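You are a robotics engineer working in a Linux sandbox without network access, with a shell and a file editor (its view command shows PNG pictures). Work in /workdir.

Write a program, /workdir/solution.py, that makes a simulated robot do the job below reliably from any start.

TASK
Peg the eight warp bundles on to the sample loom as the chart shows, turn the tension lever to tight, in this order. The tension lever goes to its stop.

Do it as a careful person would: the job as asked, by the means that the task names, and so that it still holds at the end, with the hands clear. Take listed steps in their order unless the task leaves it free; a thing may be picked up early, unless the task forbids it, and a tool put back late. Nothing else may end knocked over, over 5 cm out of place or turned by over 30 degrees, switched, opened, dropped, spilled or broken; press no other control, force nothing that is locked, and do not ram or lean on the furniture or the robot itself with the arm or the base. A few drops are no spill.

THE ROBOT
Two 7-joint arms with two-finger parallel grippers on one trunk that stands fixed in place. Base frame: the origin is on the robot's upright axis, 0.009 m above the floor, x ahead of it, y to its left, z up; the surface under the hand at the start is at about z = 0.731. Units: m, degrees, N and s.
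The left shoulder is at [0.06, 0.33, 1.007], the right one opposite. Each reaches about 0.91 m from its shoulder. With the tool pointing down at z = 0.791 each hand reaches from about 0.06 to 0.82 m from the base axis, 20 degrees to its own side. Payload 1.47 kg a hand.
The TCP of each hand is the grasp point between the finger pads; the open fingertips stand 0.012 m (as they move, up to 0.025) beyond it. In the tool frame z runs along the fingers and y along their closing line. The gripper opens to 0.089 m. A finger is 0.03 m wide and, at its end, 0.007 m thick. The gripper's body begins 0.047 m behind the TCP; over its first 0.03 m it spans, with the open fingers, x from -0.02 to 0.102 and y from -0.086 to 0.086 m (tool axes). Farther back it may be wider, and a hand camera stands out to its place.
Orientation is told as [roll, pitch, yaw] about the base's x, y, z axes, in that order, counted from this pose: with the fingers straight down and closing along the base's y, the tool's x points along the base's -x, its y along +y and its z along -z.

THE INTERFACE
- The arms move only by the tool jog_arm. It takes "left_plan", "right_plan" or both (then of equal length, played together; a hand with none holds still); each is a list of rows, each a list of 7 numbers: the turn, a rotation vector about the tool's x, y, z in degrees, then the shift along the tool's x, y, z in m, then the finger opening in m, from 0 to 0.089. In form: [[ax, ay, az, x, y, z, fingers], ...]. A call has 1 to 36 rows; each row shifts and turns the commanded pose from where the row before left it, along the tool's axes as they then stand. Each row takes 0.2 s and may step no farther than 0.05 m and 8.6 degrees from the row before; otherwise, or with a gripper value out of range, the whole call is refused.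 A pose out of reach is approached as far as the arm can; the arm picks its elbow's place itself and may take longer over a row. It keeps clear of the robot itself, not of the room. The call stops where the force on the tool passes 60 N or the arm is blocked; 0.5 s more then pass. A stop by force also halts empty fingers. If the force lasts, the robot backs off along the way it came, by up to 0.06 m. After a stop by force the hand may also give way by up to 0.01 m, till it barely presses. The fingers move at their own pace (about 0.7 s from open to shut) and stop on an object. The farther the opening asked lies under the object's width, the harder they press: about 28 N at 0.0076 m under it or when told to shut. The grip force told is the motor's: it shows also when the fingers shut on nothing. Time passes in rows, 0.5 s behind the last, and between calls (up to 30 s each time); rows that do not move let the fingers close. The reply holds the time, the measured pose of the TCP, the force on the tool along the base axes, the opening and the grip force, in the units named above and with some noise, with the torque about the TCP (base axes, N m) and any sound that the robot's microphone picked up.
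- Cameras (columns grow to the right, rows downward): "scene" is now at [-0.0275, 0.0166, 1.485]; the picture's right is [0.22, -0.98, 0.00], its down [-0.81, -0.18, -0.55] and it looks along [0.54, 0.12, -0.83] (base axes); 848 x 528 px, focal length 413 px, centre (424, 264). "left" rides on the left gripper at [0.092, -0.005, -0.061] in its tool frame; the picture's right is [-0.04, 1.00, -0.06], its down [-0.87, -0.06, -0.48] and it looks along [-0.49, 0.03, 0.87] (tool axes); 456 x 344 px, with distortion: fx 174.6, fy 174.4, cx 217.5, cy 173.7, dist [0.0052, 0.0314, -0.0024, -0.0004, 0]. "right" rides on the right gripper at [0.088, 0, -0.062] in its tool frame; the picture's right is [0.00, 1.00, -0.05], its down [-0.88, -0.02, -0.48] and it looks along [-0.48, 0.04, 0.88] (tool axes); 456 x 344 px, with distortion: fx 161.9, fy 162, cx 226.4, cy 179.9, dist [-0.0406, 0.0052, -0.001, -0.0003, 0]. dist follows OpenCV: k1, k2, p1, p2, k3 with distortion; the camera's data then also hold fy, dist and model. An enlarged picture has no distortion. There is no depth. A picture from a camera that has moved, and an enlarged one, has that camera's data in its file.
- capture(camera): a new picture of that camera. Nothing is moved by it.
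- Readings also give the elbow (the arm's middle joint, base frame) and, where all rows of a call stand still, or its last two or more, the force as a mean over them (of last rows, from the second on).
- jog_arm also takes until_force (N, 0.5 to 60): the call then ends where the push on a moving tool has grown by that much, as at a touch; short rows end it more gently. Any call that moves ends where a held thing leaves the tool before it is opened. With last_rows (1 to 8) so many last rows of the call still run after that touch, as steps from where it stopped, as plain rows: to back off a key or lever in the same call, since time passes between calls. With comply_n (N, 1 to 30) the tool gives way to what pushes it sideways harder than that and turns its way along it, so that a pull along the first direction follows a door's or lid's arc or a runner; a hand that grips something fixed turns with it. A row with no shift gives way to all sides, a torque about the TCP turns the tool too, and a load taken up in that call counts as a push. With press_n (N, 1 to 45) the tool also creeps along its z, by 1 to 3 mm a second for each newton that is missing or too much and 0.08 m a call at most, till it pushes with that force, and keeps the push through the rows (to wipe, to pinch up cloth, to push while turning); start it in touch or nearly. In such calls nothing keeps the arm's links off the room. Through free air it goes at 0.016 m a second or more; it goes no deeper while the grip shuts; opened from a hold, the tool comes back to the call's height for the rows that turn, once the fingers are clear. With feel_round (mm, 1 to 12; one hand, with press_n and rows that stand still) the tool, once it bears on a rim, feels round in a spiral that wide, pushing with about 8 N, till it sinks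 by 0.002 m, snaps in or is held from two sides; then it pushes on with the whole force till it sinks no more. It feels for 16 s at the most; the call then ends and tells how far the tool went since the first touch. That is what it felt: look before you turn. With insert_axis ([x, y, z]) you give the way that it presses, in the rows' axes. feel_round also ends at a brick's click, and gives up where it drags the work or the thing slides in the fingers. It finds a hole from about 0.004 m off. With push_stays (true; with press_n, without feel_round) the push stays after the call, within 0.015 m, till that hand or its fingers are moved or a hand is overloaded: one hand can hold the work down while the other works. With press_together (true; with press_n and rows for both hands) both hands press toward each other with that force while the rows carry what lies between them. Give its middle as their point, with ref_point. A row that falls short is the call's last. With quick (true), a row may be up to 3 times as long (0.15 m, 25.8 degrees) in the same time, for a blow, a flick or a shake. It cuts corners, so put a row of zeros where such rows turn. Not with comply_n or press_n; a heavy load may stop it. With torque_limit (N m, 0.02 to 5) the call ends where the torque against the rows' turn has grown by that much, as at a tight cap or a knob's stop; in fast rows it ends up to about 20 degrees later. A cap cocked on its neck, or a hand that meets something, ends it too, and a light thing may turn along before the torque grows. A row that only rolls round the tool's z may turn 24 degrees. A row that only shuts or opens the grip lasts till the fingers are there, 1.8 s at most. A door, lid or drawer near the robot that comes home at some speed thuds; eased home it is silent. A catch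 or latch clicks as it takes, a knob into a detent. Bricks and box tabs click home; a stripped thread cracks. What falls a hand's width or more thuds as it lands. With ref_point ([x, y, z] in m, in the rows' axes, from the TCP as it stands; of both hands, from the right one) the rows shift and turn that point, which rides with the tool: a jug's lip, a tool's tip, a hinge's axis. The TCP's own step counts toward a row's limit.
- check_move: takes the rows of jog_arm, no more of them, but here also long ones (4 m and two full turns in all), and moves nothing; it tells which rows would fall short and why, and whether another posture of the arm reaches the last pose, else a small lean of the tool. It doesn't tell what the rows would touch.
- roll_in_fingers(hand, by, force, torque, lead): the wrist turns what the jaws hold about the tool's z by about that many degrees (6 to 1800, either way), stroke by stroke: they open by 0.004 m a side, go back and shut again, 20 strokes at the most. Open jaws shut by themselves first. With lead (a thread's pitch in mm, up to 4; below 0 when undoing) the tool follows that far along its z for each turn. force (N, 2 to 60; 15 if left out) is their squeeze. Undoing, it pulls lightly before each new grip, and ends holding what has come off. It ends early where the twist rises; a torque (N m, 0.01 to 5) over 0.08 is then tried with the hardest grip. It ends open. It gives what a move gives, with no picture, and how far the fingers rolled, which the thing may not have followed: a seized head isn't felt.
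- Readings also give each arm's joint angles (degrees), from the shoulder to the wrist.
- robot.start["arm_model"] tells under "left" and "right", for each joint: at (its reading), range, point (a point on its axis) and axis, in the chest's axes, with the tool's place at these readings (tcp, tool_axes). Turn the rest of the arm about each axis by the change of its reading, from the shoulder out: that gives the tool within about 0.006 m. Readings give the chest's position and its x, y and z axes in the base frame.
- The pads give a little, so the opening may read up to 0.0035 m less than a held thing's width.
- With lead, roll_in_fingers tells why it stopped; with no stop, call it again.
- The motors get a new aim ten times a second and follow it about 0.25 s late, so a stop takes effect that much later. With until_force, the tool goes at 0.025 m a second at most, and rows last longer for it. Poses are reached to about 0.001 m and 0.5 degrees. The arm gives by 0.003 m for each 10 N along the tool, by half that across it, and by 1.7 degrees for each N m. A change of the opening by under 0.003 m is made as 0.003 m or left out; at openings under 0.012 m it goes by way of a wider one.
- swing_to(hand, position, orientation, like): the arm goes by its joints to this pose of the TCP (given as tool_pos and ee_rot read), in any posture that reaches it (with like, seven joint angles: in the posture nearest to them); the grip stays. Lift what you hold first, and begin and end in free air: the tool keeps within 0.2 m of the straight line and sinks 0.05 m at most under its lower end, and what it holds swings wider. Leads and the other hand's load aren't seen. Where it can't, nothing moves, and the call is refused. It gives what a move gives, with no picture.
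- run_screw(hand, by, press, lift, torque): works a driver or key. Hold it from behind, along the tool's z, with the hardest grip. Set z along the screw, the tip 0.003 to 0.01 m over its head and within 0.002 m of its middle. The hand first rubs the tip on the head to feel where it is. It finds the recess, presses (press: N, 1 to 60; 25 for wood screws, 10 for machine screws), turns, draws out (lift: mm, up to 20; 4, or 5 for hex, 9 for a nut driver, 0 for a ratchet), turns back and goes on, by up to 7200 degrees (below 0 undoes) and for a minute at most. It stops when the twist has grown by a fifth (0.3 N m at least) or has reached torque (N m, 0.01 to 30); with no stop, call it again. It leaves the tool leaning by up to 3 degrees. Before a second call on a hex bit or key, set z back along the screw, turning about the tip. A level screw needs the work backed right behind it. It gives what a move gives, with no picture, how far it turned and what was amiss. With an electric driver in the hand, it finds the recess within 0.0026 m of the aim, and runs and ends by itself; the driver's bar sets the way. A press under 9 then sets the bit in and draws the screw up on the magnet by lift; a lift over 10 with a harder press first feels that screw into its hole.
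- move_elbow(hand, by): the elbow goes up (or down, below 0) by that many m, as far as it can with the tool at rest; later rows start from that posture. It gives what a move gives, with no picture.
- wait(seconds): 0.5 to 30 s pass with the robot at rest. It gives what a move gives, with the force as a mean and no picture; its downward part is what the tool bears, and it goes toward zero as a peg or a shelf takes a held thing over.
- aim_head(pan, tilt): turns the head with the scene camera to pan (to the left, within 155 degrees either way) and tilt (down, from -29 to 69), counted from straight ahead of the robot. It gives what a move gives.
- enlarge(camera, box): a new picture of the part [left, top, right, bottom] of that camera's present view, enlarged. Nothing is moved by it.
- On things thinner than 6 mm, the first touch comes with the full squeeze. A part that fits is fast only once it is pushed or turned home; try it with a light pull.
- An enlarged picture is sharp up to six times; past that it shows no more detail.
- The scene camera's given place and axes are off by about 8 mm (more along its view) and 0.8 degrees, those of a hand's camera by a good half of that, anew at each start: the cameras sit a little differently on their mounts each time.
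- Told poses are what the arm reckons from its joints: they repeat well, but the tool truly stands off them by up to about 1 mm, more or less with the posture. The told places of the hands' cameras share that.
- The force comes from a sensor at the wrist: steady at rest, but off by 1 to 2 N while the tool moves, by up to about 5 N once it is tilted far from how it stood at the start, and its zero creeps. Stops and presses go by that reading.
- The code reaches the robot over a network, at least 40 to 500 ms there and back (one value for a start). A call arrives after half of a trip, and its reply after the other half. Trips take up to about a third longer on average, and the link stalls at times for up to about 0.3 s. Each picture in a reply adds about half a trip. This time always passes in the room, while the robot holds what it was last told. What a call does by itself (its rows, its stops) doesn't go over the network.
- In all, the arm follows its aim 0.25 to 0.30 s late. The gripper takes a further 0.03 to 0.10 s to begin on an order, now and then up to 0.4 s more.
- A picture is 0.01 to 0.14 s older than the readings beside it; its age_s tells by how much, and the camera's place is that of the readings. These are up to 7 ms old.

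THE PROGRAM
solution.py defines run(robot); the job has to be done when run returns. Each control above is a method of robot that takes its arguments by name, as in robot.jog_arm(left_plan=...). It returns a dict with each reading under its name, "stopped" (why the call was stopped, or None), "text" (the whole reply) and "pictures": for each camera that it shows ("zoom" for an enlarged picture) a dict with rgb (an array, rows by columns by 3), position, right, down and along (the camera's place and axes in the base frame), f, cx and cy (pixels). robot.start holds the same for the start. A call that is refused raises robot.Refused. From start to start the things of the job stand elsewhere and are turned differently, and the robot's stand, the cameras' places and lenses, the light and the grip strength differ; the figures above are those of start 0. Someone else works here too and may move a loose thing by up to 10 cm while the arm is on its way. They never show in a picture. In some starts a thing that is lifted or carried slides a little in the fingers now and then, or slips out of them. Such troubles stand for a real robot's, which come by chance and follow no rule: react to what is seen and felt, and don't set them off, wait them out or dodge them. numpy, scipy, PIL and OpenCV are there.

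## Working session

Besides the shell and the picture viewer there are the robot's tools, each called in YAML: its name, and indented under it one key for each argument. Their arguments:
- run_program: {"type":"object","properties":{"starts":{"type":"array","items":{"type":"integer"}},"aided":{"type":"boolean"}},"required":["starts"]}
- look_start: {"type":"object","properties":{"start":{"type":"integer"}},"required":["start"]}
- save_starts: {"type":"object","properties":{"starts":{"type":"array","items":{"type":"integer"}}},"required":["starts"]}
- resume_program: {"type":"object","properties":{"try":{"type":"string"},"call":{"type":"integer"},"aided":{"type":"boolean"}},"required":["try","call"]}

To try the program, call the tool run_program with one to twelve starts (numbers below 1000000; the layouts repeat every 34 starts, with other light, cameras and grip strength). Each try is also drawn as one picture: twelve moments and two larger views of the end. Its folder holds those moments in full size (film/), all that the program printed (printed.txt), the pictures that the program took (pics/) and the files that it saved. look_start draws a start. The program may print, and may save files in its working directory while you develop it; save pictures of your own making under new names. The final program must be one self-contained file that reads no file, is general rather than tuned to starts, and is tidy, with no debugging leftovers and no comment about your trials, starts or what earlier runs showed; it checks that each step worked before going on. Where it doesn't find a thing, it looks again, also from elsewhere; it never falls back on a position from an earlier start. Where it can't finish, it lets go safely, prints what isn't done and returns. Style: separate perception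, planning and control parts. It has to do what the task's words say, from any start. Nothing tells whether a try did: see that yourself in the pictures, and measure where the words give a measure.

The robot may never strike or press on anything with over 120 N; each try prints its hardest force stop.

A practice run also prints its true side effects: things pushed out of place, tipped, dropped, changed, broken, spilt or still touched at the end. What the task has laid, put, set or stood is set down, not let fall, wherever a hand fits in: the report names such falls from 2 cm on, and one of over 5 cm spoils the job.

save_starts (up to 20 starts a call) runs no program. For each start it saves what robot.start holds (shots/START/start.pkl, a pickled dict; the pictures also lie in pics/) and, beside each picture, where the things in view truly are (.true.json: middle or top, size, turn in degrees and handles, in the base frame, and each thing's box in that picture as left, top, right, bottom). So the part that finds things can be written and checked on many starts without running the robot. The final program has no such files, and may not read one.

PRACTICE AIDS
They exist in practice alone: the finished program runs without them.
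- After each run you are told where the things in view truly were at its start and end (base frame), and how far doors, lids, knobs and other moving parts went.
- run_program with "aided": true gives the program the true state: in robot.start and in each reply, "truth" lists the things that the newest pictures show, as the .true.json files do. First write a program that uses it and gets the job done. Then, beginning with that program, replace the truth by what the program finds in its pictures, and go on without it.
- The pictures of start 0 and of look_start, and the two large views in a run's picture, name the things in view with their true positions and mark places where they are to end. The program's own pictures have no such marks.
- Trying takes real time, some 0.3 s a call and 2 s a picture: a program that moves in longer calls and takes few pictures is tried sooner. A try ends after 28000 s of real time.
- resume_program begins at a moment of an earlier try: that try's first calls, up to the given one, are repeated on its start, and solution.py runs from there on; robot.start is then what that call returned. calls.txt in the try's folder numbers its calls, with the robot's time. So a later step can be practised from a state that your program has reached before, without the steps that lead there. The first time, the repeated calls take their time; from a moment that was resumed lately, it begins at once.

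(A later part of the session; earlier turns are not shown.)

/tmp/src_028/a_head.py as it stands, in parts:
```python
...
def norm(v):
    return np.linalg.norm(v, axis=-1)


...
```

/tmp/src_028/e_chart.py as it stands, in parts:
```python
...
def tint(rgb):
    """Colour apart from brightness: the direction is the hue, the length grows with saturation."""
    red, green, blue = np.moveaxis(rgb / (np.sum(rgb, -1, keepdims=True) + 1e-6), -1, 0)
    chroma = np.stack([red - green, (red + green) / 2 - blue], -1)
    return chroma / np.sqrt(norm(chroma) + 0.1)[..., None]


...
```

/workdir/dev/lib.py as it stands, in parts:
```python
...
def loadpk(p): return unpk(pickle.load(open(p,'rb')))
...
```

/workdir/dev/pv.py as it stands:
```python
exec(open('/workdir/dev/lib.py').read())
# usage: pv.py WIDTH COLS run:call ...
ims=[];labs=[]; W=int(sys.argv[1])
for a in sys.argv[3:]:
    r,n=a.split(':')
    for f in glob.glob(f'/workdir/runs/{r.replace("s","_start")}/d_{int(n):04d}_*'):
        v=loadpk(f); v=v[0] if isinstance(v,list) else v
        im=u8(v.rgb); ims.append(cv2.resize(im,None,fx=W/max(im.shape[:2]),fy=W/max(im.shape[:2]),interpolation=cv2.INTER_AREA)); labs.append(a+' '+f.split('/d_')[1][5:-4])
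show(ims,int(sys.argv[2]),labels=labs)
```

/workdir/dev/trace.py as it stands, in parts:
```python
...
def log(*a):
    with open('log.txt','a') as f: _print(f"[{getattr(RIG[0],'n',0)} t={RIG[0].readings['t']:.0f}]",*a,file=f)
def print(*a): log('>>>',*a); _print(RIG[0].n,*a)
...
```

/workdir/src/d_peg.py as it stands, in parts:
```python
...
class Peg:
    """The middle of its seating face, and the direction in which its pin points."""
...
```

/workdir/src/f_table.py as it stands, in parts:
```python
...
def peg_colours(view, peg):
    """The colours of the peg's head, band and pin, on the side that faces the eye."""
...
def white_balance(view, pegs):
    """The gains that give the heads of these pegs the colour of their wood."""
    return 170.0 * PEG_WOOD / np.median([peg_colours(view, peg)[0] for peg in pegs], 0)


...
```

run_program:
  starts: [68,69,70,71,72,73,74,75,76,77,78,57]

```text
start 68: the program ran to its end; ended at 2406 s after 1631 calls; force stops 0; side effects: none; picture: runs/029_start68/film.png
truly, at the start (base frame, m): warp bundle middle [0.521, 0.491, 0.74]; warp peg middle [0.56, 0.602, 0.744], turned 130.0 degrees; warp peg middle [0.483, 0.38, 0.738], turned -55.0 degrees; warp bundle middle [0.532, -0.128, 0.74]; warp peg middle [0.502, -0.217, 0.744], turned 134.0 degrees; warp peg middle [0.532, -0.016, 0.738], turned 158.0 degrees; warp bundle middle [0.59, 0.553, 0.743]; warp peg middle [0.479, 0.535, 0.744], turned -97.0 degrees; warp peg middle [0.701, 0.548, 0.738], turned -150.0 degrees; warp bundle middle [0.602, -0.172, 0.744]; warp peg middle [0.496, -0.147, 0.744], turned 155.0 degrees; warp peg middle [0.709, -0.178, 0.738], turned 165.0 degrees; warp bundle middle [0.548, 0.341, 0.733]; warp peg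 middle [0.435, 0.363, 0.738], turned 107.0 degrees; warp bundle middle [0.314, -0.078, 0.709]; warp peg middle [0.341, -0.021, 0.738], turned 167.0 degrees
truly, at the end (base frame, m): warp bundle middle [0.537, 0.278, 0.8]; warp peg middle [0.652, 0.279, 0.815], turned 76.0 degrees; warp peg middle [0.423, 0.277, 0.815], turned 52.0 degrees; warp bundle middle [0.583, 0.225, 0.787]; warp peg middle [0.568, 0.178, 0.751], turned -176.0 degrees; warp peg middle [0.653, 0.249, 0.815], turned 169.0 degrees; warp bundle middle [0.537, 0.221, 0.801]; warp peg middle [0.653, 0.219, 0.815], turned -44.0 degrees; warp peg middle [0.423, 0.217, 0.815], turned 106.0 degrees; warp bundle middle [0.538, 0.187, 0.801]; warp peg middle [0.423, 0.187, 0.816], turned 119.0 degrees; warp peg middle [0.653, 0.189, 0.817], turned -74.0 degrees; warp bundle middle [0.538, 0.158, 0.801]; warp peg middle [0.653, 0.159, 0.816], turned -152.0 degrees; warp peg middle [0.424, 0.157, 0.815], turned -15.0 degrees; warp bundle middle [0.537, 0.128, 0.801]
1068 Setback: no bundle is to be seen that can be taken.
1148 Setback: no bundle is to be seen that can be taken.
1228 Setback: no bundle is to be seen that can be taken.
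1308 Setback: no bundle is to be seen that can be taken.
1388 Setback: no bundle is to be seen that can be taken.
1468 Setback: no bundle is to be seen that can be taken.
1548 Setback: no bundle is to be seen that can be taken.
1628 Setback: no bundle is to be seen that can be taken.
1631 Not done: lanes 7 are not pegged on as the chart shows.
1631 Not done: the lever is not at tight.

start 69: the program ran to its end; ended at 1800 s after 1119 calls; force stops 0; side effects: none; picture: runs/029_start69/film.png
truly, at the start (base frame, m): warp bundle middle [0.478, 0.448, 0.739]; warp peg middle [0.416, 0.471, 0.744], turned 61.0 degrees; warp peg middle [0.531, 0.511, 0.744], turned 11.0 degrees; warp bundle middle [0.632, -0.24, 0.747]; warp peg middle [0.566, -0.253, 0.744], turned -149.0 degrees; warp peg middle [0.741, -0.239, 0.738], turned -43.0 degrees; warp bundle middle [0.448, 0.361, 0.734]; warp peg middle [0.332, 0.373, 0.738], turned 171.0 degrees; warp peg middle [0.565, 0.353, 0.738], turned -47.0 degrees; warp bundle middle [0.593, -0.24, 0.74]; warp peg middle [0.608, -0.332, 0.738], turned -55.0 degrees; warp peg middle [0.606, -0.222, 0.744], turned -24.0 degrees; warp bundle middle [0.539, 0.388, 0.737]; warp peg middle [0.421, 0.41, 0.745], turned 129.0 degrees; warp peg middle [0.654, 0.354, 0.738], turned -150.0 degrees; warp bundle middle [0.55, -0.158, 0.743]
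truly, at the end (base frame, m): warp bundle middle [0.498, 0.258, 0.806]; warp peg middle [0.379, 0.244, 0.815], turned -64.0 degrees; warp peg middle [0.617, 0.271, 0.815], turned -168.0 degrees; warp bundle middle [0.502, 0.228, 0.806]; warp peg middle [0.62, 0.241, 0.815], turned -39.0 degrees; warp peg middle [0.383, 0.214, 0.815], turned -38.0 degrees; warp bundle middle [0.505, 0.198, 0.806]; warp peg middle [0.386, 0.184, 0.815], turned -114.0 degrees; warp peg middle [0.623, 0.212, 0.816], turned -93.0 degrees; warp bundle middle [0.509, 0.168, 0.808]; warp peg middle [0.39, 0.155, 0.815], turned -72.0 degrees; warp peg middle [0.627, 0.182, 0.815], turned -172.0 degrees; warp bundle middle [0.512, 0.139, 0.807]; warp peg middle [0.631, 0.152, 0.815], turned 142.0 degrees; warp peg middle [0.393, 0.125, 0.815], turned 42.0 degrees; warp bundle middle [0.515, 0.109, 0.807]
440 Setback: the fingers did not get hold.
1119 All bundles are pegged on as the chart shows, and the lever is at tight.

start 70: the program ran to its end; ended at 1690 s after 964 calls; force stops 0; side effects: none; picture: runs/029_start70/film.png
truly, at the start (base frame, m): warp bundle middle [0.562, 0.382, 0.76]; warp peg middle [0.453, 0.383, 0.761], turned -80.0 degrees; warp peg middle [0.672, 0.378, 0.755], turned 98.0 degrees; warp bundle middle [0.611, -0.245, 0.76]; warp peg middle [0.506, -0.28, 0.761], turned -104.0 degrees; warp peg middle [0.718, -0.227, 0.755], turned 167.0 degrees; warp bundle middle [0.564, 0.533, 0.761]; warp peg middle [0.509, 0.485, 0.761], turned -98.0 degrees; warp peg middle [0.668, 0.546, 0.755], turned -79.0 degrees; warp bundle middle [0.605, -0.067, 0.749]; warp peg middle [0.498, -0.096, 0.755], turned -74.0 degrees; warp peg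 middle [0.718, -0.047, 0.755], turned 33.0 degrees; warp bundle middle [0.575, 0.634, 0.75]; warp peg middle [0.598, 0.667, 0.755], turned -158.0 degrees; warp peg middle [0.571, 0.567, 0.756], turned -7.0 degrees; warp bundle middle [0.553, -0.245, 0.758]
truly, at the end (base frame, m): warp bundle middle [0.517, 0.226, 0.823]; warp peg middle [0.636, 0.236, 0.831], turned 85.0 degrees; warp peg middle [0.398, 0.217, 0.832], turned -155.0 degrees; warp bundle middle [0.52, 0.196, 0.823]; warp peg middle [0.4, 0.187, 0.832], turned -101.0 degrees; warp peg middle [0.639, 0.206, 0.832], turned -39.0 degrees; warp bundle middle [0.522, 0.167, 0.824]; warp peg middle [0.641, 0.176, 0.832], turned 140.0 degrees; warp peg middle [0.403, 0.157, 0.833], turned -13.0 degrees; warp bundle middle [0.525, 0.137, 0.824]; warp peg middle [0.644, 0.146, 0.831], turned 111.0 degrees; warp peg middle [0.405, 0.127, 0.832], turned -127.0 degrees; warp bundle middle [0.527, 0.107, 0.824]; warp peg middle [0.646, 0.116, 0.832], turned 52.0 degrees; warp peg middle [0.408, 0.097, 0.833], turned -130.0 degrees; warp bundle middle [0.53, 0.077, 0.824]
964 All bundles are pegged on as the chart shows, and the lever is at tight.

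start 71: the program ran to its end; ended at 2042 s after 1029 calls; force stops 0; side effects: none; picture: runs/029_start71/film.png
truly, at the start (base frame, m): warp bundle middle [0.582, 0.537, 0.753]; warp peg middle [0.622, 0.478, 0.758], turned -19.0 degrees; warp peg middle [0.587, 0.611, 0.752], turned -1.0 degrees; warp bundle middle [0.573, -0.278, 0.752]; warp peg middle [0.511, -0.353, 0.752], turned -92.0 degrees; warp peg middle [0.661, -0.29, 0.758], turned -92.0 degrees; warp bundle middle [0.598, 0.526, 0.758]; warp peg middle [0.491, 0.472, 0.758], turned 110.0 degrees; warp peg middle [0.697, 0.582, 0.752], turned -155.0 degrees; warp bundle middle [0.77, -0.003, 0.752]; warp peg middle [0.745, -0.01, 0.757], turned 31.0 degrees; warp peg middle [0.774, 0.05, 0.752], turned 168.0 degrees; warp bundle middle [0.396, 0.486, 0.759]; warp peg middle [0.366, 0.545, 0.752], turned 100.0 degrees; warp peg middle [0.362, 0.496, 0.752], turned 0.0 degrees; warp bundle middle [0.483, -0.285, 0.755]
truly, at the end (base frame, m): warp bundle middle [0.56, 0.245, 0.821]; warp peg middle [0.441, 0.236, 0.829], turned 169.0 degrees; warp peg middle [0.679, 0.254, 0.83], turned -161.0 degrees; warp bundle middle [0.562, 0.215, 0.821]; warp peg middle [0.682, 0.224, 0.829], turned -169.0 degrees; warp peg middle [0.443, 0.206, 0.829], turned -72.0 degrees; warp bundle middle [0.565, 0.185, 0.823]; warp peg middle [0.684, 0.194, 0.831], turned -128.0 degrees; warp peg middle [0.445, 0.176, 0.831], turned -72.0 degrees; warp bundle middle [0.567, 0.155, 0.822]; warp peg middle [0.686, 0.164, 0.83], turned 108.0 degrees; warp peg middle [0.448, 0.147, 0.83], turned 139.0 degrees; warp bundle middle [0.569, 0.125, 0.822]; warp peg middle [0.688, 0.134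, 0.83], turned 120.0 degrees; warp peg middle [0.45, 0.117, 0.83], turned -102.0 degrees; warp bundle middle [0.571, 0.096, 0.821]
1029 All bundles are pegged on as the chart shows, and the lever is at tight.

start 72: the program ran to its end; ended at 1839 s after 1005 calls; force stops 0; side effects: none; picture: runs/029_start72/film.png
truly, at the start (base frame, m): warp bundle middle [0.444, 0.461, 0.753]; warp peg middle [0.413, 0.571, 0.752], turned 46.0 degrees; warp peg middle [0.496, 0.406, 0.759], turned -62.0 degrees; warp bundle middle [0.34, -0.264, 0.747]; warp peg middle [0.316, -0.26, 0.752], turned 75.0 degrees; warp peg middle [0.312, -0.28, 0.752], turned -69.0 degrees; warp bundle middle [0.416, 0.476, 0.753]; warp peg middle [0.385, 0.501, 0.758], turned 3.0 degrees; warp peg middle [0.402, 0.377, 0.758], turned -143.0 degrees; warp bundle middle [0.571, -0.246, 0.758]; warp peg middle [0.466, -0.226, 0.758], turned 154.0 degrees; warp peg middle [0.674, -0.21, 0.752], turned -63.0 degrees; warp bundle middle [0.48, 0.286, 0.747]; warp peg middle [0.414, 0.285, 0.752], turned 154.0 degrees; warp peg middle [0.547, 0.276, 0.752], turned -142.0 degrees; warp bundle middle [0.569, -0.013, 0.769]
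truly, at the end (base frame, m): warp bundle middle [0.461, 0.19, 0.822]; warp peg middle [0.58, 0.202, 0.829], turned 146.0 degrees; warp peg middle [0.342, 0.177, 0.83], turned -37.0 degrees; warp bundle middle [0.464, 0.16, 0.821]; warp peg middle [0.583, 0.172, 0.829], turned -157.0 degrees; warp peg middle [0.345, 0.147, 0.83], turned -39.0 degrees; warp bundle middle [0.467, 0.13, 0.821]; warp peg middle [0.348, 0.118, 0.829], turned 142.0 degrees; warp peg middle [0.586, 0.143, 0.83], turned -163.0 degrees; warp bundle middle [0.471, 0.1, 0.822]; warp peg middle [0.352, 0.088, 0.83], turned 107.0 degrees; warp peg middle [0.589, 0.113, 0.829], turned 111.0 degrees; warp bundle middle [0.474, 0.07, 0.821]; warp peg middle [0.592, 0.083, 0.829], turned -26.0 degrees; warp peg middle [0.355, 0.058, 0.829], turned -65.0 degrees; warp bundle middle [0.477, 0.041, 0.821]
1005 All bundles are pegged on as the chart shows, and the lever is at tight.

start 73: the program ran to its end; ended at 2026 s after 1219 calls; force stops 0; side effects: none; picture: runs/029_start73/film.png
truly, at the start (base frame, m): warp bundle middle [0.595, 0.366, 0.745]; warp peg middle [0.483, 0.38, 0.746], turned -145.0 degrees; warp bundle middle [0.514, -0.209, 0.74]; warp peg middle [0.522, -0.09, 0.74], turned 140.0 degrees; warp peg middle [0.514, -0.328, 0.747], turned -59.0 degrees; warp bundle middle [0.605, 0.48, 0.745]; warp peg middle [0.512, 0.498, 0.746], turned 140.0 degrees; warp peg middle [0.702, 0.473, 0.74], turned -168.0 degrees; warp bundle middle [0.64, -0.323, 0.737]; warp peg middle [0.648, -0.316, 0.74], turned 31.0 degrees; warp peg middle [0.654, -0.279, 0.74], turned 168.0 degrees; warp bundle middle [0.459, 0.521, 0.743]; warp peg middle [0.515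, 0.589, 0.74], turned -10.0 degrees; warp peg middle [0.38, 0.494, 0.74], turned -76.0 degrees; warp bundle middle [0.468, -0.377, 0.734]; warp peg middle [0.354, -0.358, 0.74], turned -176.0 degrees
truly, at the end (base frame, m): warp bundle middle [0.515, 0.208, 0.809]; warp peg middle [0.634, 0.195, 0.817], turned 101.0 degrees; warp bundle middle [0.512, 0.179, 0.81]; warp peg middle [0.393, 0.192, 0.817], turned -114.0 degrees; warp peg middle [0.631, 0.165, 0.818], turned 67.0 degrees; warp bundle middle [0.508, 0.149, 0.809]; warp peg middle [0.627, 0.135, 0.816], turned 9.0 degrees; warp peg middle [0.389, 0.162, 0.817], turned -82.0 degrees; warp bundle middle [0.505, 0.119, 0.809]; warp peg middle [0.386, 0.133, 0.817], turned 153.0 degrees; warp peg middle [0.624, 0.105, 0.816], turned -142.0 degrees; warp bundle middle [0.501, 0.089, 0.809]; warp peg middle [0.382, 0.103, 0.817], turned -142.0 degrees; warp peg middle [0.62, 0.076, 0.816], turned -147.0 degrees; warp bundle middle [0.498, 0.059, 0.809]; warp peg middle [0.379, 0.073, 0.816], turned -52.0 degrees
1219 All bundles are pegged on as the chart shows, and the lever is at tight.

start 74: the program ran to its end; ended at 2036 s after 1132 calls; force stops 0; side effects: none; picture: runs/029_start74/film.png
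truly, at the start (base frame, m): warp bundle middle [0.487, 0.422, 0.754]; warp peg middle [0.37, 0.405, 0.755], turned -16.0 degrees; warp peg middle [0.598, 0.428, 0.749], turned 121.0 degrees; warp bundle middle [0.371, -0.24, 0.755]; warp peg middle [0.357, -0.353, 0.749], turned 122.0 degrees; warp peg middle [0.385, -0.126, 0.755], turned -40.0 degrees; warp bundle middle [0.327, 0.453, 0.761]; warp peg middle [0.314, 0.364, 0.749], turned 95.0 degrees; warp peg middle [0.388, 0.477, 0.755], turned -30.0 degrees; warp bundle middle [0.525, -0.192, 0.755]; warp peg middle [0.405, -0.199, 0.755], turned -68.0 degrees; warp peg middle [0.637, -0.193, 0.749], turned -134.0 degrees; warp bundle middle [0.444, 0.422, 0.754]; warp peg middle [0.36, 0.459, 0.755], turned -179.0 degrees; warp peg middle [0.472, 0.448, 0.755], turned 100.0 degrees; warp bundle middle [0.414, -0.233, 0.749]
truly, at the end (base frame, m): warp bundle middle [0.442, 0.258, 0.817]; warp peg middle [0.561, 0.266, 0.826], turned -46.0 degrees; warp peg middle [0.323, 0.25, 0.826], turned 18.0 degrees; warp bundle middle [0.444, 0.228, 0.818]; warp peg middle [0.325, 0.22, 0.826], turned 33.0 degrees; warp peg middle [0.563, 0.236, 0.826], turned -165.0 degrees; warp bundle middle [0.446, 0.198, 0.817]; warp peg middle [0.327, 0.19, 0.826], turned 168.0 degrees; warp peg middle [0.565, 0.206, 0.826], turned 100.0 degrees; warp bundle middle [0.448, 0.168, 0.817]; warp peg middle [0.329, 0.16, 0.826], turned 78.0 degrees; warp peg middle [0.567, 0.177, 0.826], turned -125.0 degrees; warp bundle middle [0.45, 0.138, 0.817]; warp peg middle [0.331, 0.13, 0.826], turned -26.0 degrees; warp peg middle [0.569, 0.147, 0.826], turned 63.0 degrees; warp bundle middle [0.452, 0.109, 0.819]
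1131 All bundles are pegged on as the chart shows, and the lever is at tight.

start 75: the program ran to its end; ended at 1618 s after 1006 calls; force stops 0; side effects: none; picture: runs/029_start75/film.png
truly, at the start (base frame, m): warp bundle middle [0.417, 0.43, 0.753]; warp peg middle [0.344, 0.473, 0.758], turned -128.0 degrees; warp peg middle [0.47, 0.47, 0.758], turned 98.0 degrees; warp bundle middle [0.553, -0.297, 0.756]; warp peg middle [0.483, -0.358, 0.752], turned -77.0 degrees; warp peg middle [0.658, -0.295, 0.752], turned -177.0 degrees; warp bundle middle [0.402, 0.416, 0.754]; warp peg middle [0.392, 0.397, 0.758], turned 6.0 degrees; warp peg middle [0.425, 0.333, 0.752], turned -75.0 degrees; warp bundle middle [0.413, -0.106, 0.751]; warp peg middle [0.334, -0.102, 0.752], turned -87.0 degrees; warp peg middle [0.44, -0.059, 0.752], turned 177.0 degrees; warp bundle middle [0.431, 0.308, 0.747]; warp peg middle [0.318, 0.295, 0.752], turned 153.0 degrees; warp peg middle [0.505, 0.338, 0.752], turned 109.0 degrees; warp bundle middle [0.475, -0.353, 0.75]
truly, at the end (base frame, m): warp bundle middle [0.434, 0.228, 0.822]; warp peg middle [0.314, 0.221, 0.83], turned -98.0 degrees; warp peg middle [0.553, 0.235, 0.83], turned -162.0 degrees; warp bundle middle [0.436, 0.198, 0.821]; warp peg middle [0.555, 0.205, 0.829], turned 60.0 degrees; warp peg middle [0.316, 0.191, 0.829], turned -163.0 degrees; warp bundle middle [0.437, 0.168, 0.821]; warp peg middle [0.318, 0.161, 0.829], turned -112.0 degrees; warp peg middle [0.557, 0.175, 0.831], turned -36.0 degrees; warp bundle middle [0.439, 0.138, 0.822]; warp peg middle [0.559, 0.145, 0.83], turned -164.0 degrees; warp peg middle [0.32, 0.131, 0.83], turned -99.0 degrees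; warp bundle middle [0.441, 0.108, 0.822]; warp peg middle [0.322, 0.101, 0.829], turned -103.0 degrees; warp peg middle [0.561, 0.115, 0.83], turned -132.0 degrees; warp bundle middle [0.443, 0.078, 0.82]
1006 All bundles are pegged on as the chart shows, and the lever is at tight.

start 76: the program ran to its end; ended at 1868 s after 936 calls; force stops 0; side effects: none; picture: runs/029_start76/film.png
truly, at the start (base frame, m): warp bundle middle [0.494, 0.383, 0.756]; warp peg middle [0.485, 0.382, 0.756], turned 167.0 degrees; warp peg middle [0.573, 0.356, 0.75], turned 58.0 degrees; warp bundle middle [0.567, -0.273, 0.757]; warp peg middle [0.459, -0.286, 0.756], turned 153.0 degrees; warp peg middle [0.651, -0.31, 0.75], turned 140.0 degrees; warp bundle middle [0.458, 0.376, 0.755]; warp peg middle [0.528, 0.322, 0.75], turned 49.0 degrees; warp peg middle [0.435, 0.385, 0.759], turned -157.0 degrees; warp bundle middle [0.541, -0.239, 0.756]; warp peg middle [0.438, -0.283, 0.76], turned -134.0 degrees; warp peg middle [0.657, -0.223, 0.75], turned -87.0 degrees; warp bundle middle [0.491, 0.367, 0.757]; warp peg middle [0.401, 0.371, 0.756], turned 109.0 degrees; warp peg middle [0.603, 0.385, 0.75], turned -104.0 degrees; warp bundle middle [0.545, -0.312, 0.754]
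truly, at the end (base frame, m): warp bundle middle [0.425, 0.207, 0.819]; warp peg middle [0.306, 0.194, 0.827], turned 21.0 degrees; warp peg middle [0.544, 0.219, 0.827], turned 147.0 degrees; warp bundle middle [0.428, 0.177, 0.819]; warp peg middle [0.309, 0.165, 0.828], turned -135.0 degrees; warp peg middle [0.547, 0.189, 0.828], turned 110.0 degrees; warp bundle middle [0.431, 0.147, 0.82]; warp peg middle [0.312, 0.135, 0.828], turned 178.0 degrees; warp peg middle [0.55, 0.159, 0.828], turned 141.0 degrees; warp bundle middle [0.434, 0.117, 0.819]; warp peg middle [0.315, 0.105, 0.827], turned 20.0 degrees; warp peg middle [0.553, 0.129, 0.827], turned -45.0 degrees; warp bundle middle [0.437, 0.087, 0.819]; warp peg middle [0.556, 0.1, 0.827], turned 140.0 degrees; warp peg middle [0.318, 0.075, 0.827], turned -9.0 degrees; warp bundle middle [0.44, 0.057, 0.82]
936 All bundles are pegged on as the chart shows, and the lever is at tight.

start 77: the program ran to its end; ended at 1977 s after 1276 calls; force stops 0; side effects: none; picture: runs/029_start77/film.png
truly, at the start (base frame, m): warp bundle middle [0.542, 0.38, 0.744]; warp peg middle [0.44, 0.417, 0.744], turned -170.0 degrees; warp peg middle [0.651, 0.363, 0.738], turned 137.0 degrees; warp bundle middle [0.649, -0.284, 0.747]; warp peg middle [0.701, -0.339, 0.738], turned 150.0 degrees; warp peg middle [0.681, -0.286, 0.738], turned 60.0 degrees; warp bundle middle [0.548, 0.479, 0.744]; warp peg middle [0.448, 0.439, 0.744], turned -157.0 degrees; warp peg middle [0.652, 0.507, 0.738], turned 179.0 degrees; warp bundle middle [0.575, -0.231, 0.744]; warp peg middle [0.464, -0.265, 0.744], turned 36.0 degrees; warp peg middle [0.683, -0.225, 0.738], turned 164.0 degrees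; warp bundle middle [0.499, 0.285, 0.733]; warp peg middle [0.439, 0.289, 0.738], turned 97.0 degrees; warp peg middle [0.603, 0.283, 0.738], turned 34.0 degrees; warp bundle middle [0.562, -0.165, 0.739]
truly, at the end (base frame, m): warp bundle middle [0.491, 0.206, 0.807]; warp peg middle [0.371, 0.201, 0.815], turned -34.0 degrees; warp peg middle [0.61, 0.212, 0.815], turned -143.0 degrees; warp bundle middle [0.492, 0.176, 0.807]; warp peg middle [0.373, 0.171, 0.815], turned -125.0 degrees; warp peg middle [0.612, 0.182, 0.815], turned 104.0 degrees; warp bundle middle [0.494, 0.146, 0.807]; warp peg middle [0.613, 0.152, 0.815], turned -16.0 degrees; warp peg middle [0.374, 0.141, 0.815], turned -82.0 degrees; warp bundle middle [0.495, 0.116, 0.807]; warp peg middle [0.375, 0.111, 0.816], turned -71.0 degrees; warp peg middle [0.614, 0.122, 0.816], turned 92.0 degrees; warp bundle middle [0.496, 0.086, 0.807]; warp peg middle [0.615, 0.092, 0.815], turned -170.0 degrees; warp peg middle [0.377, 0.081, 0.815], turned 42.0 degrees; warp bundle middle [0.497, 0.056, 0.807]
582 Setback: the bundle slipped as it was lifted.
1088 Setback: the fingers did not get hold.
1276 All bundles are pegged on as the chart shows, and the lever is at tight.

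start 78: the program ran to its end; ended at 1798 s after 1100 calls; force stops 0; side effects: none; picture: runs/029_start78/film.png
truly, at the start (base frame, m): warp bundle middle [0.515, 0.423, 0.746]; warp peg middle [0.611, 0.417, 0.741], turned 162.0 degrees; warp bundle middle [0.511, -0.381, 0.746]; warp peg middle [0.424, -0.337, 0.747], turned -160.0 degrees; warp peg middle [0.62, -0.405, 0.741], turned -87.0 degrees; warp bundle middle [0.442, 0.444, 0.74]; warp peg middle [0.479, 0.335, 0.747], turned 122.0 degrees; warp bundle middle [0.356, -0.271, 0.746]; warp peg middle [0.415, -0.196, 0.741], turned 114.0 degrees; warp peg middle [0.259, -0.298, 0.741], turned 24.0 degrees; warp bundle middle [0.381, 0.197, 0.736]; warp peg middle [0.493, 0.184, 0.741], turned -85.0 degrees; warp peg middle [0.263, 0.216, 0.741], turned -106.0 degrees; warp bundle middle [0.341, -0.41, 0.74]; warp peg middle [0.252, -0.468, 0.741], turned -137.0 degrees; warp peg middle [0.419, -0.429, 0.741], turned 69.0 degrees
truly, at the end (base frame, m): warp bundle middle [0.438, 0.117, 0.81]; warp peg middle [0.318, 0.121, 0.818], turned -164.0 degrees; warp peg middle [0.557, 0.112, 0.818], turned -78.0 degrees; warp bundle middle [0.437, 0.087, 0.81]; warp peg middle [0.317, 0.091, 0.818], turned -144.0 degrees; warp peg middle [0.556, 0.082, 0.818], turned 45.0 degrees; warp bundle middle [0.435, 0.057, 0.811]; warp peg middle [0.316, 0.061, 0.818], turned -7.0 degrees; warp peg middle [0.555, 0.052, 0.818], turned -60.0 degrees; warp bundle middle [0.434, 0.027, 0.81]; warp peg middle [0.315, 0.031, 0.818], turned 25.0 degrees; warp peg middle [0.554, 0.022, 0.818], turned -129.0 degrees; warp bundle middle [0.433, -0.003, 0.809]; warp peg middle [0.552,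 -0.008, 0.818], turned 153.0 degrees; warp peg middle [0.314, 0.001, 0.818], turned -8.0 degrees; warp bundle middle [0.432, -0.033, 0.81]
1100 All bundles are pegged on as the chart shows, and the lever is at tight.

start 57: the program ran to its end; ended at 1751 s after 1122 calls; force stops 0; side effects: none; picture: runs/029_start57/film.png
truly, at the start (base frame, m): warp bundle middle [0.575, 0.326, 0.75]; warp peg middle [0.505, 0.282, 0.745], turned 179.0 degrees; warp bundle middle [0.524, -0.338, 0.75]; warp peg middle [0.409, -0.306, 0.751], turned 61.0 degrees; warp peg middle [0.631, -0.378, 0.745], turned 163.0 degrees; warp bundle middle [0.552, 0.499, 0.744]; warp peg middle [0.555, 0.513, 0.749], turned 47.0 degrees; warp peg middle [0.576, 0.551, 0.745], turned 109.0 degrees; warp bundle middle [0.534, -0.266, 0.75]; warp peg middle [0.435, -0.252, 0.751], turned 129.0 degrees; warp peg middle [0.64, -0.243, 0.745], turned 172.0 degrees; warp bundle middle [0.513, 0.269, 0.74]; warp peg middle [0.436, 0.26, 0.745], turned 147.0 degrees; warp peg middle [0.591, 0.255, 0.745], turned -92.0 degrees; warp bundle middle [0.422, -0.288, 0.751]; warp peg middle [0.313, -0.278, 0.745], turned 90.0 degrees
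truly, at the end (base frame, m): warp bundle middle [0.502, 0.184, 0.815]; warp peg middle [0.382, 0.19, 0.822], turned 52.0 degrees; warp peg middle [0.621, 0.178, 0.822], turned -23.0 degrees; warp bundle middle [0.5, 0.154, 0.814]; warp peg middle [0.381, 0.16, 0.822], turned -80.0 degrees; warp peg middle [0.62, 0.148, 0.822], turned 69.0 degrees; warp bundle middle [0.499, 0.124, 0.813]; warp peg middle [0.618, 0.118, 0.822], turned -35.0 degrees; warp peg middle [0.379, 0.13, 0.822], turned 130.0 degrees; warp bundle middle [0.497, 0.094, 0.814]; warp peg middle [0.378, 0.1, 0.822], turned -17.0 degrees; warp peg middle [0.617, 0.088, 0.822], turned -83.0 degrees; warp bundle middle [0.496, 0.064, 0.813]; warp peg middle [0.615, 0.058, 0.822], turned 29.0 degrees; warp peg middle [0.376, 0.07, 0.822], turned -39.0 degrees; warp bundle middle [0.494, 0.034, 0.814]
873 Setback: the bundle is caught on something.
914 Setback: the bundle is caught on something.
1122 All bundles are pegged on as the chart shows, and the lever is at tight.
```

```bash
cd /workdir; cp -r src /tmp/src_029; grep -vE "seek|push|refit|hole|felt|again|holes|catch|let_hang" runs/029_start68/log.txt | awk -F'[][ ]' '$2>380 && $2<1075' | cut -c1-190
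```

```text
[386 t=638] enter left False [ 3.  -2.6  4.5] [-0.2 -0.2  0.1]
[390 t=645] inspect [116.9046 157.5903  68.8204] [(2, array([ 1.4, -0. ,  2.7])), (1, array([-0.2,  0. ,  2.1]))]
[390 t=645] LANE 4 [('left', np.float64(0.23), 0), ('right', np.float64(0.0), 0)]
[402 t=664] enter left True [ 0.3  0.3 -4.3] [ 1.5 -1.7  0.1]
[408 t=669] enter right True [ 0.2 -0.4 -4.2] [1.4 1.6 2.6]
[453 t=706] seated
[454 t=706] seated
[464 t=720] survey {3: (2, 57, {1}), 1: (2, 53, {6}), 6: (2, 57, {1})}
[472 t=735] survey {0: (2, 55, ''), 2: (2, 52, {0})}
[472 t=735] CHOOSE lane 0 END 1.68 [ 0.1399  0.4294 -0.0482] [-0.09 -0.08 -0.99]
[487 t=772] pinched 0.0468 [ 0.0003 -0.0131  0.0147] [-0.9 -0.5  2.9]
[497 t=798]   hook check 2
[523 t=847] inspect [119.1821  77.6002 170.6487] [(1, array([-0.6, -0. , -0.2])), (7, array([-0.1,  0. ,  0. ]))]
[523 t=847] LANE 0 [('left', np.float64(0.23), 0), ('right', np.float64(0.0), 0)]
[533 t=867] enter left True [-0.  -0.  -3.3] [-0.6 -0.5  2.7]
[539 t=873] enter right True [-0.   0.1 -4.5] [0.3 0.8 3.1]
[583 t=910] seated
[584 t=910] seated
[594 t=925] survey {3: (2, 57, {1}), 6: (2, 56, {1}), 1: (2, 56, {6})}
[602 t=944] survey {2: (2, 53, '')}
[602 t=944] CHOOSE lane 2 END 1.68 [ 0.0562  0.3577 -0.0464] [ 0.  0. -1.]
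[616 t=973] pinched 0.0468 [0.0051 0.0132 0.0148] [-0.1 -0.1  3.4]
[646 t=1044] inspect [ 64.4753 100.8835 183.9353] [(0, array([2.8, 0. , 1.7])), (8, array([ 0.1,  0. , -0.3]))]
[646 t=1044] LANE 2 [('left', np.float64(0.23), 0), ('right', np.float64(-0.0), 0)]
[656 t=1062] enter left True [ 0.2  0.  -3.2] [-0.2 -0.7  2.4]
[661 t=1067] enter right True [-0.2 -0.  -4.6] [0.8 0.8 3.1]
[704 t=1104] seated
[705 t=1104] seated
[715 t=1118] survey {3: (2, 57, {1}), 6: (2, 54, {1}), 1: (2, 55, {6})}
[715 t=1118] CHOOSE lane 3 head 0.29 [ 0.0803 -0.304  -0.0433] [ 0.  0. -1.]
[728 t=1153] pinched 0.0151 [0.0054 0.0003 0.0173] [-0.8 -0.4  2.7]
[738 t=1179]   hook check 2
[738 t=1179] HOOKED
[744 t=1204] laid down [-0.0141 -0.4945  0.1758]
[751 t=1207] survey {3: (2, 55, ''), 6: (2, 55, {1}), 1: (1, 60, {6})}
[751 t=1207] CHOOSE lane 3 head 0.25 [-0.0142 -0.4949 -0.0493] [ 0.  0. -1.]
[764 t=1240] pinched 0.0156 [ 0.0051 -0.0001  0.017 ] [-0.5  0.2  3.6]
[794 t=1308] inspect [ 58.3285 155.0938 161.9563] [(0, array([0.3, 0. , 1.8])), (1, array([ 0.4, -0. , -0.5]))]
[794 t=1308] LANE 3 [('left', np.float64(0.23), 0), ('right', np.float64(-0.0), 0)]
[805 t=1326] enter left True [ 0.2 -0.4 -5.5] [ 2.7 -0.5  1.2]
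[811 t=1331] enter right True [ 0.2  0.4 -4.2] [1.5 1.9 2. ]
[852 t=1365] seated
[853 t=1365] seated
[863 t=1380] survey {6: (2, 55, {1}), 1: (1, 60, {6})}
[863 t=1380] CHOOSE lane 6 HEAD 0.79 [ 0.0951 -0.1956 -0.0498] [ 0.  0. -1.]
[879 t=1411] pinched 0.0156 [-0.0085  0.0019  0.0171] [-0.3  0.9  0.3]
[888 t=1432]   hook check 1
[926 t=1496] inspect [217.672  141.4805 119.5528] [(1, array([-1.5,  0. ,  0.8])), (0, array([-0.2,  0. ,  0.8]))]
[926 t=1496] LANE 1 [('left', np.float64(0.23), 0), ('right', np.float64(-0.0), 0)]
[928 t=1505]   ! bring_over jog_arm None ['heard: thud'] [(0.0156, array([-0.6, -0.6, -0.2])), (0.0156, array([0.7, 0.2, 0.1]))]
[939 t=1518] enter left True [ 0.1 -0.2 -4.7] [ 1.  -0.3  2.4]
[943 t=1522] enter right True [ 0.1  0.2 -3.8] [0.9 0.8 1.2]
[987 t=1559] seated
[988 t=1559] seated
[998 t=1572] survey {}
[1006 t=1583] survey {}
[1013 t=1588] survey {}
[1021 t=1606] survey {}
[1021 t=1606] by cord 6 None
[1021 t=1606] by cord 6 None
[1028 t=1631] survey {}
[1036 t=1640] survey {}
[1044 t=1650] survey {}
[1052 t=1658] survey {}
[1060 t=1664] survey {}
[1068 t=1671] survey {}
[1068 t=1671] >>> Setback: no bundle is to be seen that can be taken.
```

```bash
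cd /workdir; awk -F'[][ ]' '$2>862 && $2<935' runs/029_start68/log.txt | cut -c1-150; rm -f /tmp/m.png; python3 dev/pv.py 480 3 029s68:715 029s68:863 029s68:888 $(ls runs/029_start68 | grep -E "d_0(86[4-9]|87[0-9])_peg_look" | head -1 | sed 's/d_0*\([0-9]*\)_.*/029s68:\1/') 029s68:925 029s68:926
```

```text
[863 t=1380] survey {6: (2, 55, {1}), 1: (1, 60, {6})}
[863 t=1380] CHOOSE lane 6 HEAD 0.79 [ 0.0951 -0.1956 -0.0498] [ 0.  0. -1.]
[866 t=1396]   seek look_again 0.91 [ 0.0877 -0.1664 -0.0659] [-0.21  0.98  0.01] gap 3.0
[866 t=1396]   again HEAD 0.78 [ 0.094  -0.1962 -0.0498] [ 0.  0. -1.]
[872 t=1404]   felt False [-0.5 -0.   0.4] [ 0.2 -0.3  0.3]
[879 t=1411] pinched 0.0156 [-0.0085  0.0019  0.0171] [-0.3  0.9  0.3]
[888 t=1432]   hook check 1
[891 t=1446]   seek seek 0.88 [ 0.5269 -0.0893  1.2673] [ 0.37 -0.04  0.93] gap 24.9
[892 t=1446]   seek seek 0.88 [ 0.5267 -0.0887  1.267 ] [ 0.37 -0.04  0.93] gap 12.4
[893 t=1446]   seek seek 0.86 [ 0.5267 -0.0887  1.267 ] [ 0.37 -0.05  0.93] gap 12.4
[898 t=1455]   LET GO catch 0.0 [-1.4 -1.8  1.2]
[901 t=1459] catch left 0.06 length 0.236 [  8.  -2.   6. 106.  94.  76.  75.]
[903 t=1462]   seek seek 0.82 [ 0.5286 -0.1051  1.2296] [-0.21 -0.17  0.96] gap 36.3
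[904 t=1462]   seek seek 0.83 [ 0.5286 -0.1049  1.2296] [-0.21 -0.16  0.96] gap 8.6
[905 t=1462]   seek seek 0.83 [ 0.5287 -0.1049  1.2296] [-0.21 -0.16  0.96] gap 8.6
[910 t=1470] catch left 0.0156 length 0.236 [ 15.  38.  19. 102. 140. 116.  33.]
[914 t=1480] let_hang right 0.0605
[916 t=1482]   seek seek 0.82 [ 0.5004 -0.1011  1.2741] [-0.03  0.24  0.97] gap 22.1
[917 t=1482]   seek seek 0.81 [ 0.5005 -0.1012  1.2741] [-0.01  0.24  0.97] gap 7.9
[918 t=1482]   seek seek 0.79 [ 0.5003 -0.1005  1.2747] [-0.    0.23  0.97] gap 6.8
[923 t=1490] catch right 0.0161 length 0.229 [  2.  12.   4. 130. 134. 128.  50.]
[925 t=1496]   seek inspect 0.76 [-0.0125  0.0002  0.0397] [-0.36  0.01  0.93] gap 2.4
[926 t=1496]   seek inspect 0.76 [-0.0107  0.0001  0.0398] [-0.34  0.01  0.94] gap 0.9
[926 t=1496] inspect [217.672  141.4805 119.5528] [(1, array([-1.5,  0. ,  0.8])), (0, array([-0.2,  0. ,  0.8]))]
[926 t=1496] LANE 1 [('left', np.float64(0.23), 0), ('right', np.float64(-0.0), 0)]
[928 t=1505]   ! bring_over jog_arm None ['heard: thud'] [(0.0156, array([-0.6, -0.6, -0.2])), (0.0156, array([0.7, 0.2, 0.1]))]
[930 t=1510] refit [-0.1 -0.4  0.4]
[930 t=1510] hole [-0.7 -0.1  0. ]
[931 t=1510] refit [ 0.3 -0.3 -0.3]
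[931 t=1510] hole [-0.8 -0.5  0. ]
```

View /tmp/m.png

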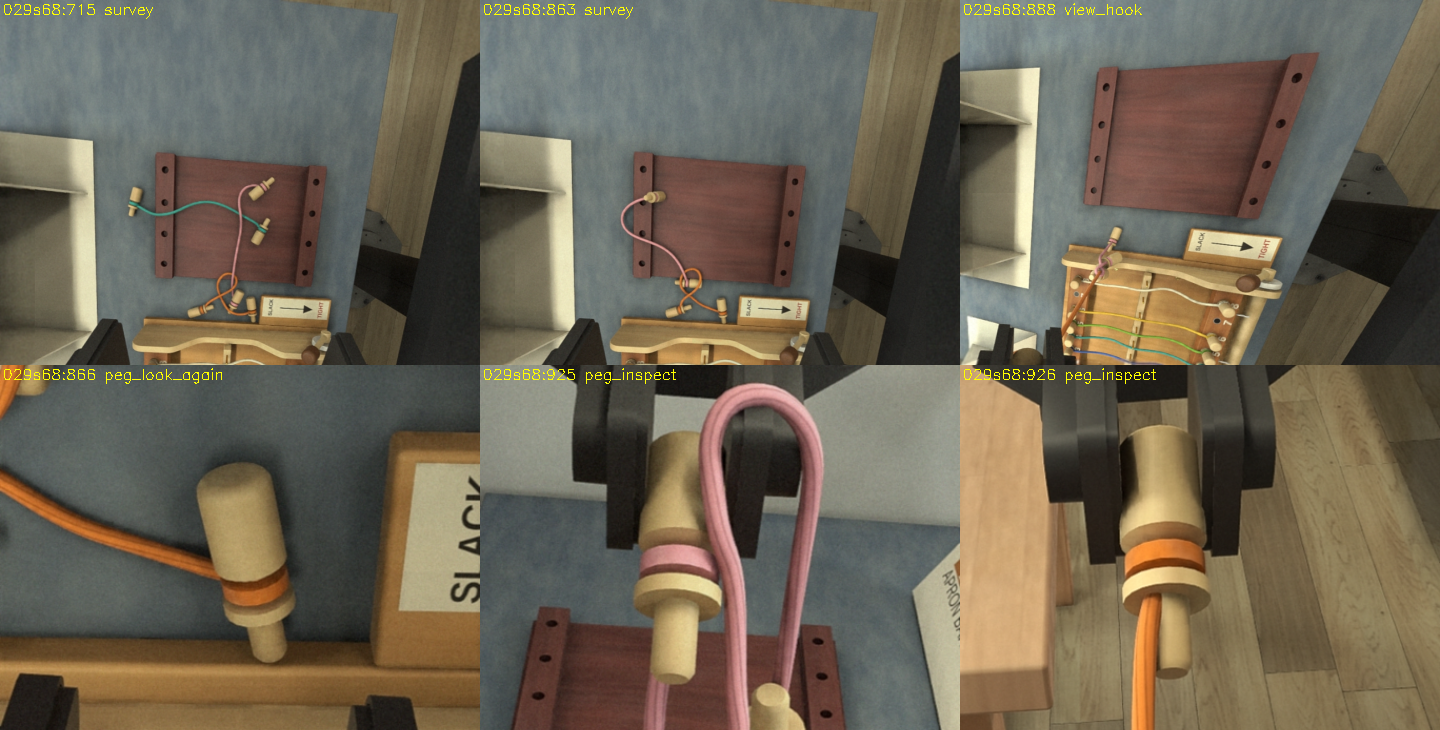

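```bash
cd /workdir; cat > /tmp/c5.py <<'E'
exec(open('/workdir/dev/lib.py').read())
import re
bad={'inspect':[], 'seek':[]}; n={'inspect':0,'seek':0}; marg={'inspect':[], 'seek':[]}
for run in sorted(glob.glob('/workdir/runs/02[5789]*')):
    L=open(run+'/log.txt').read()
    pal=np.array(eval(re.findall(r'chart (\[\[.*\]\])',L)[-1]),float)
    ch=[(int(a),int(b)) for a,b in re.findall(r'\[(\d+) t=\d+\] CHOOSE lane (\d)',L)]
    for kind in bad:
        for f in sorted(glob.glob(run+f'/d_*_peg_{kind}.pkl')):
            k=int(f.split('/d_')[1][:4]); v,s,a,sh=loadpk(f)
            if sh<0.55: continue
            p=Peg(s,a); lane=[b for c,b in ch if c<k][-1]
            g=norm(tint(peg_colours(v,p)[1]*white_balance(v,[p]))-tint(pal)); n[kind]+=1
            if g.argmin()!=lane: bad[kind].append((run[14:],k,lane,int(g.argmin())))
            else: marg[kind].append(np.sort(g)[1]-g[lane])
print(n); print(bad); print({k:np.sort(m)[:6].round(3) for k,m in marg.items()})
E
timeout 550 python3 /tmp/c5.py | cut -c1-1500; rm -f /tmp/m.png; python3 dev/pv.py 420 3 029s68:893 029s68:905 029s68:918
```

```text
Traceback (most recent call last):
  File "/tmp/c5.py", line 6, in <module>
    pal=np.array(eval(re.findall(r'chart (\[\[.*\]\])',L)[-1]),float)
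                      ~~~~~~~~~~~~~~~~~~~~~~~~~~~~~~~~~~~^^^^
IndexError: list index out of range
```

View /tmp/m.png

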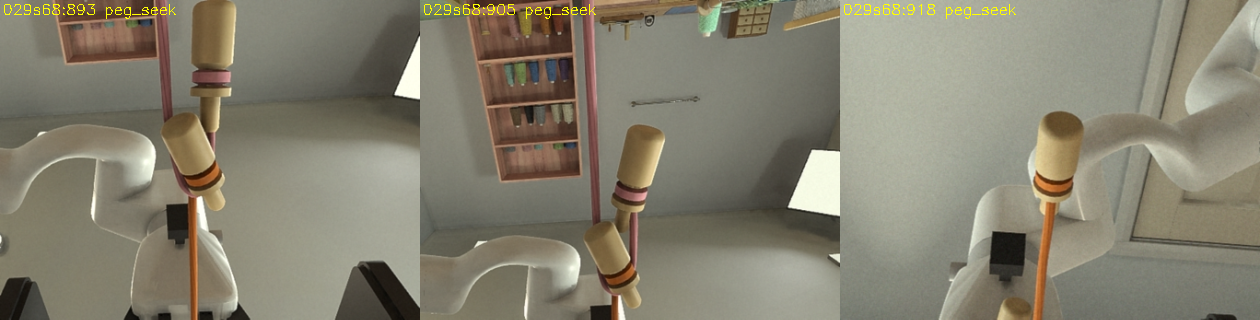

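```bash
cd /workdir; sed -i 's/02\[5789\]/02[789]/' /tmp/c5.py; timeout 550 python3 /tmp/c5.py | cut -c1-1500; grep -h "cover" runs/029*/log.txt | awk '{print $5}' | sort -n | head -8 | tr '\n' ' '; for s in 77 57 69; do echo; echo $s; grep -B7 -A1 ">>> Setback" runs/029_start$s/log.txt | grep -vE "seek|push" | cut -c1-210; done
```

```text
{'inspect': 599, 'seek': 1831}
{'inspect': [('027_start13', 182, 6, 4), ('027_start13', 183, 6, 4), ('027_start13', 267, 2, 1), ('027_start13', 268, 2, 1), ('027_start13', 373, 7, 1), ('027_start13', 374, 7, 1), ('027_start13', 466, 4, 1), ('027_start13', 467, 4, 1), ('027_start13', 643, 5, 4), ('027_start13', 644, 5, 4), ('027_start13', 725, 0, 1), ('027_start13', 726, 0, 1), ('027_start34', 82, 5, 4), ('027_start34', 83, 5, 4), ('027_start34', 172, 7, 1), ('027_start34', 173, 7, 1), ('027_start34', 260, 4, 1), ('027_start34', 261, 4, 1), ('027_start34', 363, 2, 1), ('027_start34', 364, 2, 1), ('027_start34', 470, 0, 1), ('027_start34', 471, 0, 1), ('027_start34', 797, 6, 4), ('027_start34', 798, 6, 4), ('027_start35', 88, 7, 1), ('027_start35', 89, 7, 1), ('027_start35', 191, 0, 1), ('027_start35', 192, 0, 1), ('027_start35', 383, 2, 3), ('027_start35', 384, 2, 3), ('027_start35', 707, 5, 4), ('027_start35', 708, 5, 4), ('027_start35', 803, 6, 4), ('027_start35', 804, 6, 4), ('027_start37', 83, 6, 4), ('027_start37', 84, 6, 4), ('027_start37', 460, 5, 4), ('027_start37', 461, 5, 4), ('027_start37', 567, 0, 1), ('027_start37', 568, 0, 1), ('027_start37', 687, 2, 3), ('027_start37', 688, 2, 3), ('027_start37', 738, 2, 3), ('027_start37', 739, 2, 3), ('027_start37', 852, 7, 1), ('027_start37', 853, 7, 1), ('027_start39', 83, 5, 4), ('027_start39', 84, 5, 4), ('027_start39', 249, 6, 4), ('027_start39', 250, 6, 4), ('027_start39', 345,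 0, 1), ('027_start39', 346, 0, 1), ('027_start39', 436, 7, 1), ('027_start
{'inspect': array([0., 0., 0., 0., 0., 0.]), 'seek': array([0., 0., 0., 0., 0., 0.])}
0.92 0.98 0.98 1.0 1.0 1.0 1.0 1.0 
77
[565 t=919] CHOOSE lane 4 HEAD 2.62 [ 0.0483  0.1906 -0.0457] [-0.33 -0.1  -0.94]
[568 t=943]   again HEAD 2.64 [ 0.0501  0.1906 -0.0457] [-0.32 -0.12 -0.94]
[575 t=953]   felt False [-0.2  0.3 -0.5] [ 0.3 -0.3  0.3]
[579 t=958]   ! close_in jog_arm stopped in row 1 (left hand): the held thing left the tool; the commanded pose is now the measured one [] [(0.0161, array([-0.6, -1.5,  0.5])), (0.0887, array([ 0.2, -0.9,  0.1]
[581 t=960] pinched 0.0161 [0.0071 0.002  0.0189] [-0.8 -1.4  0.3]
[582 t=963]   ! lift jog_arm stopped in row 11 (left hand): the held thing left the tool; the commanded pose is now the measured one [] [(0.0, array([-0.6, -1.4, -0.2])), (0.0887, array([ 0.6, -0.3, -0.1]))]
[582 t=963] >>> Setback: the bundle slipped as it was lifted.
[595 t=976] survey {}
--
[1063 t=1693] survey {}
[1071 t=1703] survey {2: (2, 57, '')}
[1071 t=1703] CHOOSE lane 2 HEAD 1.57 [ 0.0693  0.3641 -0.0438] [ 0.  0. -1.]
[1074 t=1715]   again HEAD 1.58 [ 0.0679  0.3647 -0.0438] [ 0.  0. -1.]
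[1080 t=1724]   felt False [-0.2  0.  -0.3] [ 0.   0.1 -0.4]
[1086 t=1730]   LET GO pinch 0.0183 [0.1 0.4 0. ]
[1088 t=1731] >>> Setback: the fingers did not get hold.
[1101 t=1742] survey {}

57
[852 t=1348] CHOOSE lane 0 HEAD 1.34 [ 0.1061  0.2091 -0.0498] [ 0.  0. -1.]
[855 t=1357]   again HEAD 1.34 [ 0.105   0.2102 -0.0498] [ 0.  0. -1.]
[861 t=1366]   felt False [0.1 0.1 0.6] [ 0.  -0.1 -0.1]
[867 t=1377] pinched 0.0159 [0.0059 0.003  0.0168] [0.  0.1 0.2]
[869 t=1393]   ! lift jog_arm stopped in row 34 (left hand): the force on the tool changed by as much as was asked; the commanded pose now lies on the row's line, as far along as the tool got [] [(0.0155, array
[871 t=1400]   LET GO lift 0.0155 [0.1 0.  0. ]
[873 t=1401] >>> Setback: the bundle is caught on something.
[886 t=1411] survey {}
--
[894 t=1421] CHOOSE lane 0 HEAD 2.94 [ 0.1038  0.2078 -0.0498] [ 0.  0. -1.]
[897 t=1432]   again HEAD 2.94 [ 0.1029  0.209  -0.0498] [ 0.  0. -1.]
[903 t=1440]   felt False [ 0.6 -0.7  0.1] [-0.1  0.2 -0.1]
[909 t=1447] pinched 0.0152 [0.0066 0.0025 0.0164] [-0.2  0.   0.1]
[910 t=1448]   ! lift jog_arm stopped in row 1 (left hand): the held thing left the tool; the commanded pose is now the measured one [] [(0.0152, array([-0.1,  0.1,  0.1])), (0.0888, array([-0.3,  1. , -0.4]))]
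[912 t=1454]   LET GO lift 0.0152 [-0.1  0.1  0.2]
[914 t=1455] >>> Setback: the bundle is caught on something.
[927 t=1465] survey {}

69
[423 t=708] survey {2: (2, 56, '')}
[423 t=708] CHOOSE lane 2 HEAD 1.31 [-0.0462  0.2211 -0.0475] [-0.08 -0.15 -0.98]
[426 t=726]   again HEAD 1.35 [-0.0457  0.2207 -0.0475] [-0.09 -0.15 -0.98]
[432 t=735]   felt False [-0.3  0.1  0.7] [-0.1 -0.3  2.2]
[437 t=742]   ! relax jog_arm stopped in row 1 (left hand): the held thing left the tool; the commanded pose is now the measured one [] [(0.0195, array([ 0. , -0.5,  0.7])), (0.0889, array([0. , 0.2, 0.4]))]
[438 t=743]   LET GO pinch 0.0191 [-0.4  0.   0. ]
[440 t=744] >>> Setback: the fingers did not get hold.
[453 t=758] survey {5: (2, 59, {6}), 6: (2, 58, {5}), 1: (2, 51, {5}), 3: (2, 49, {5})}
```

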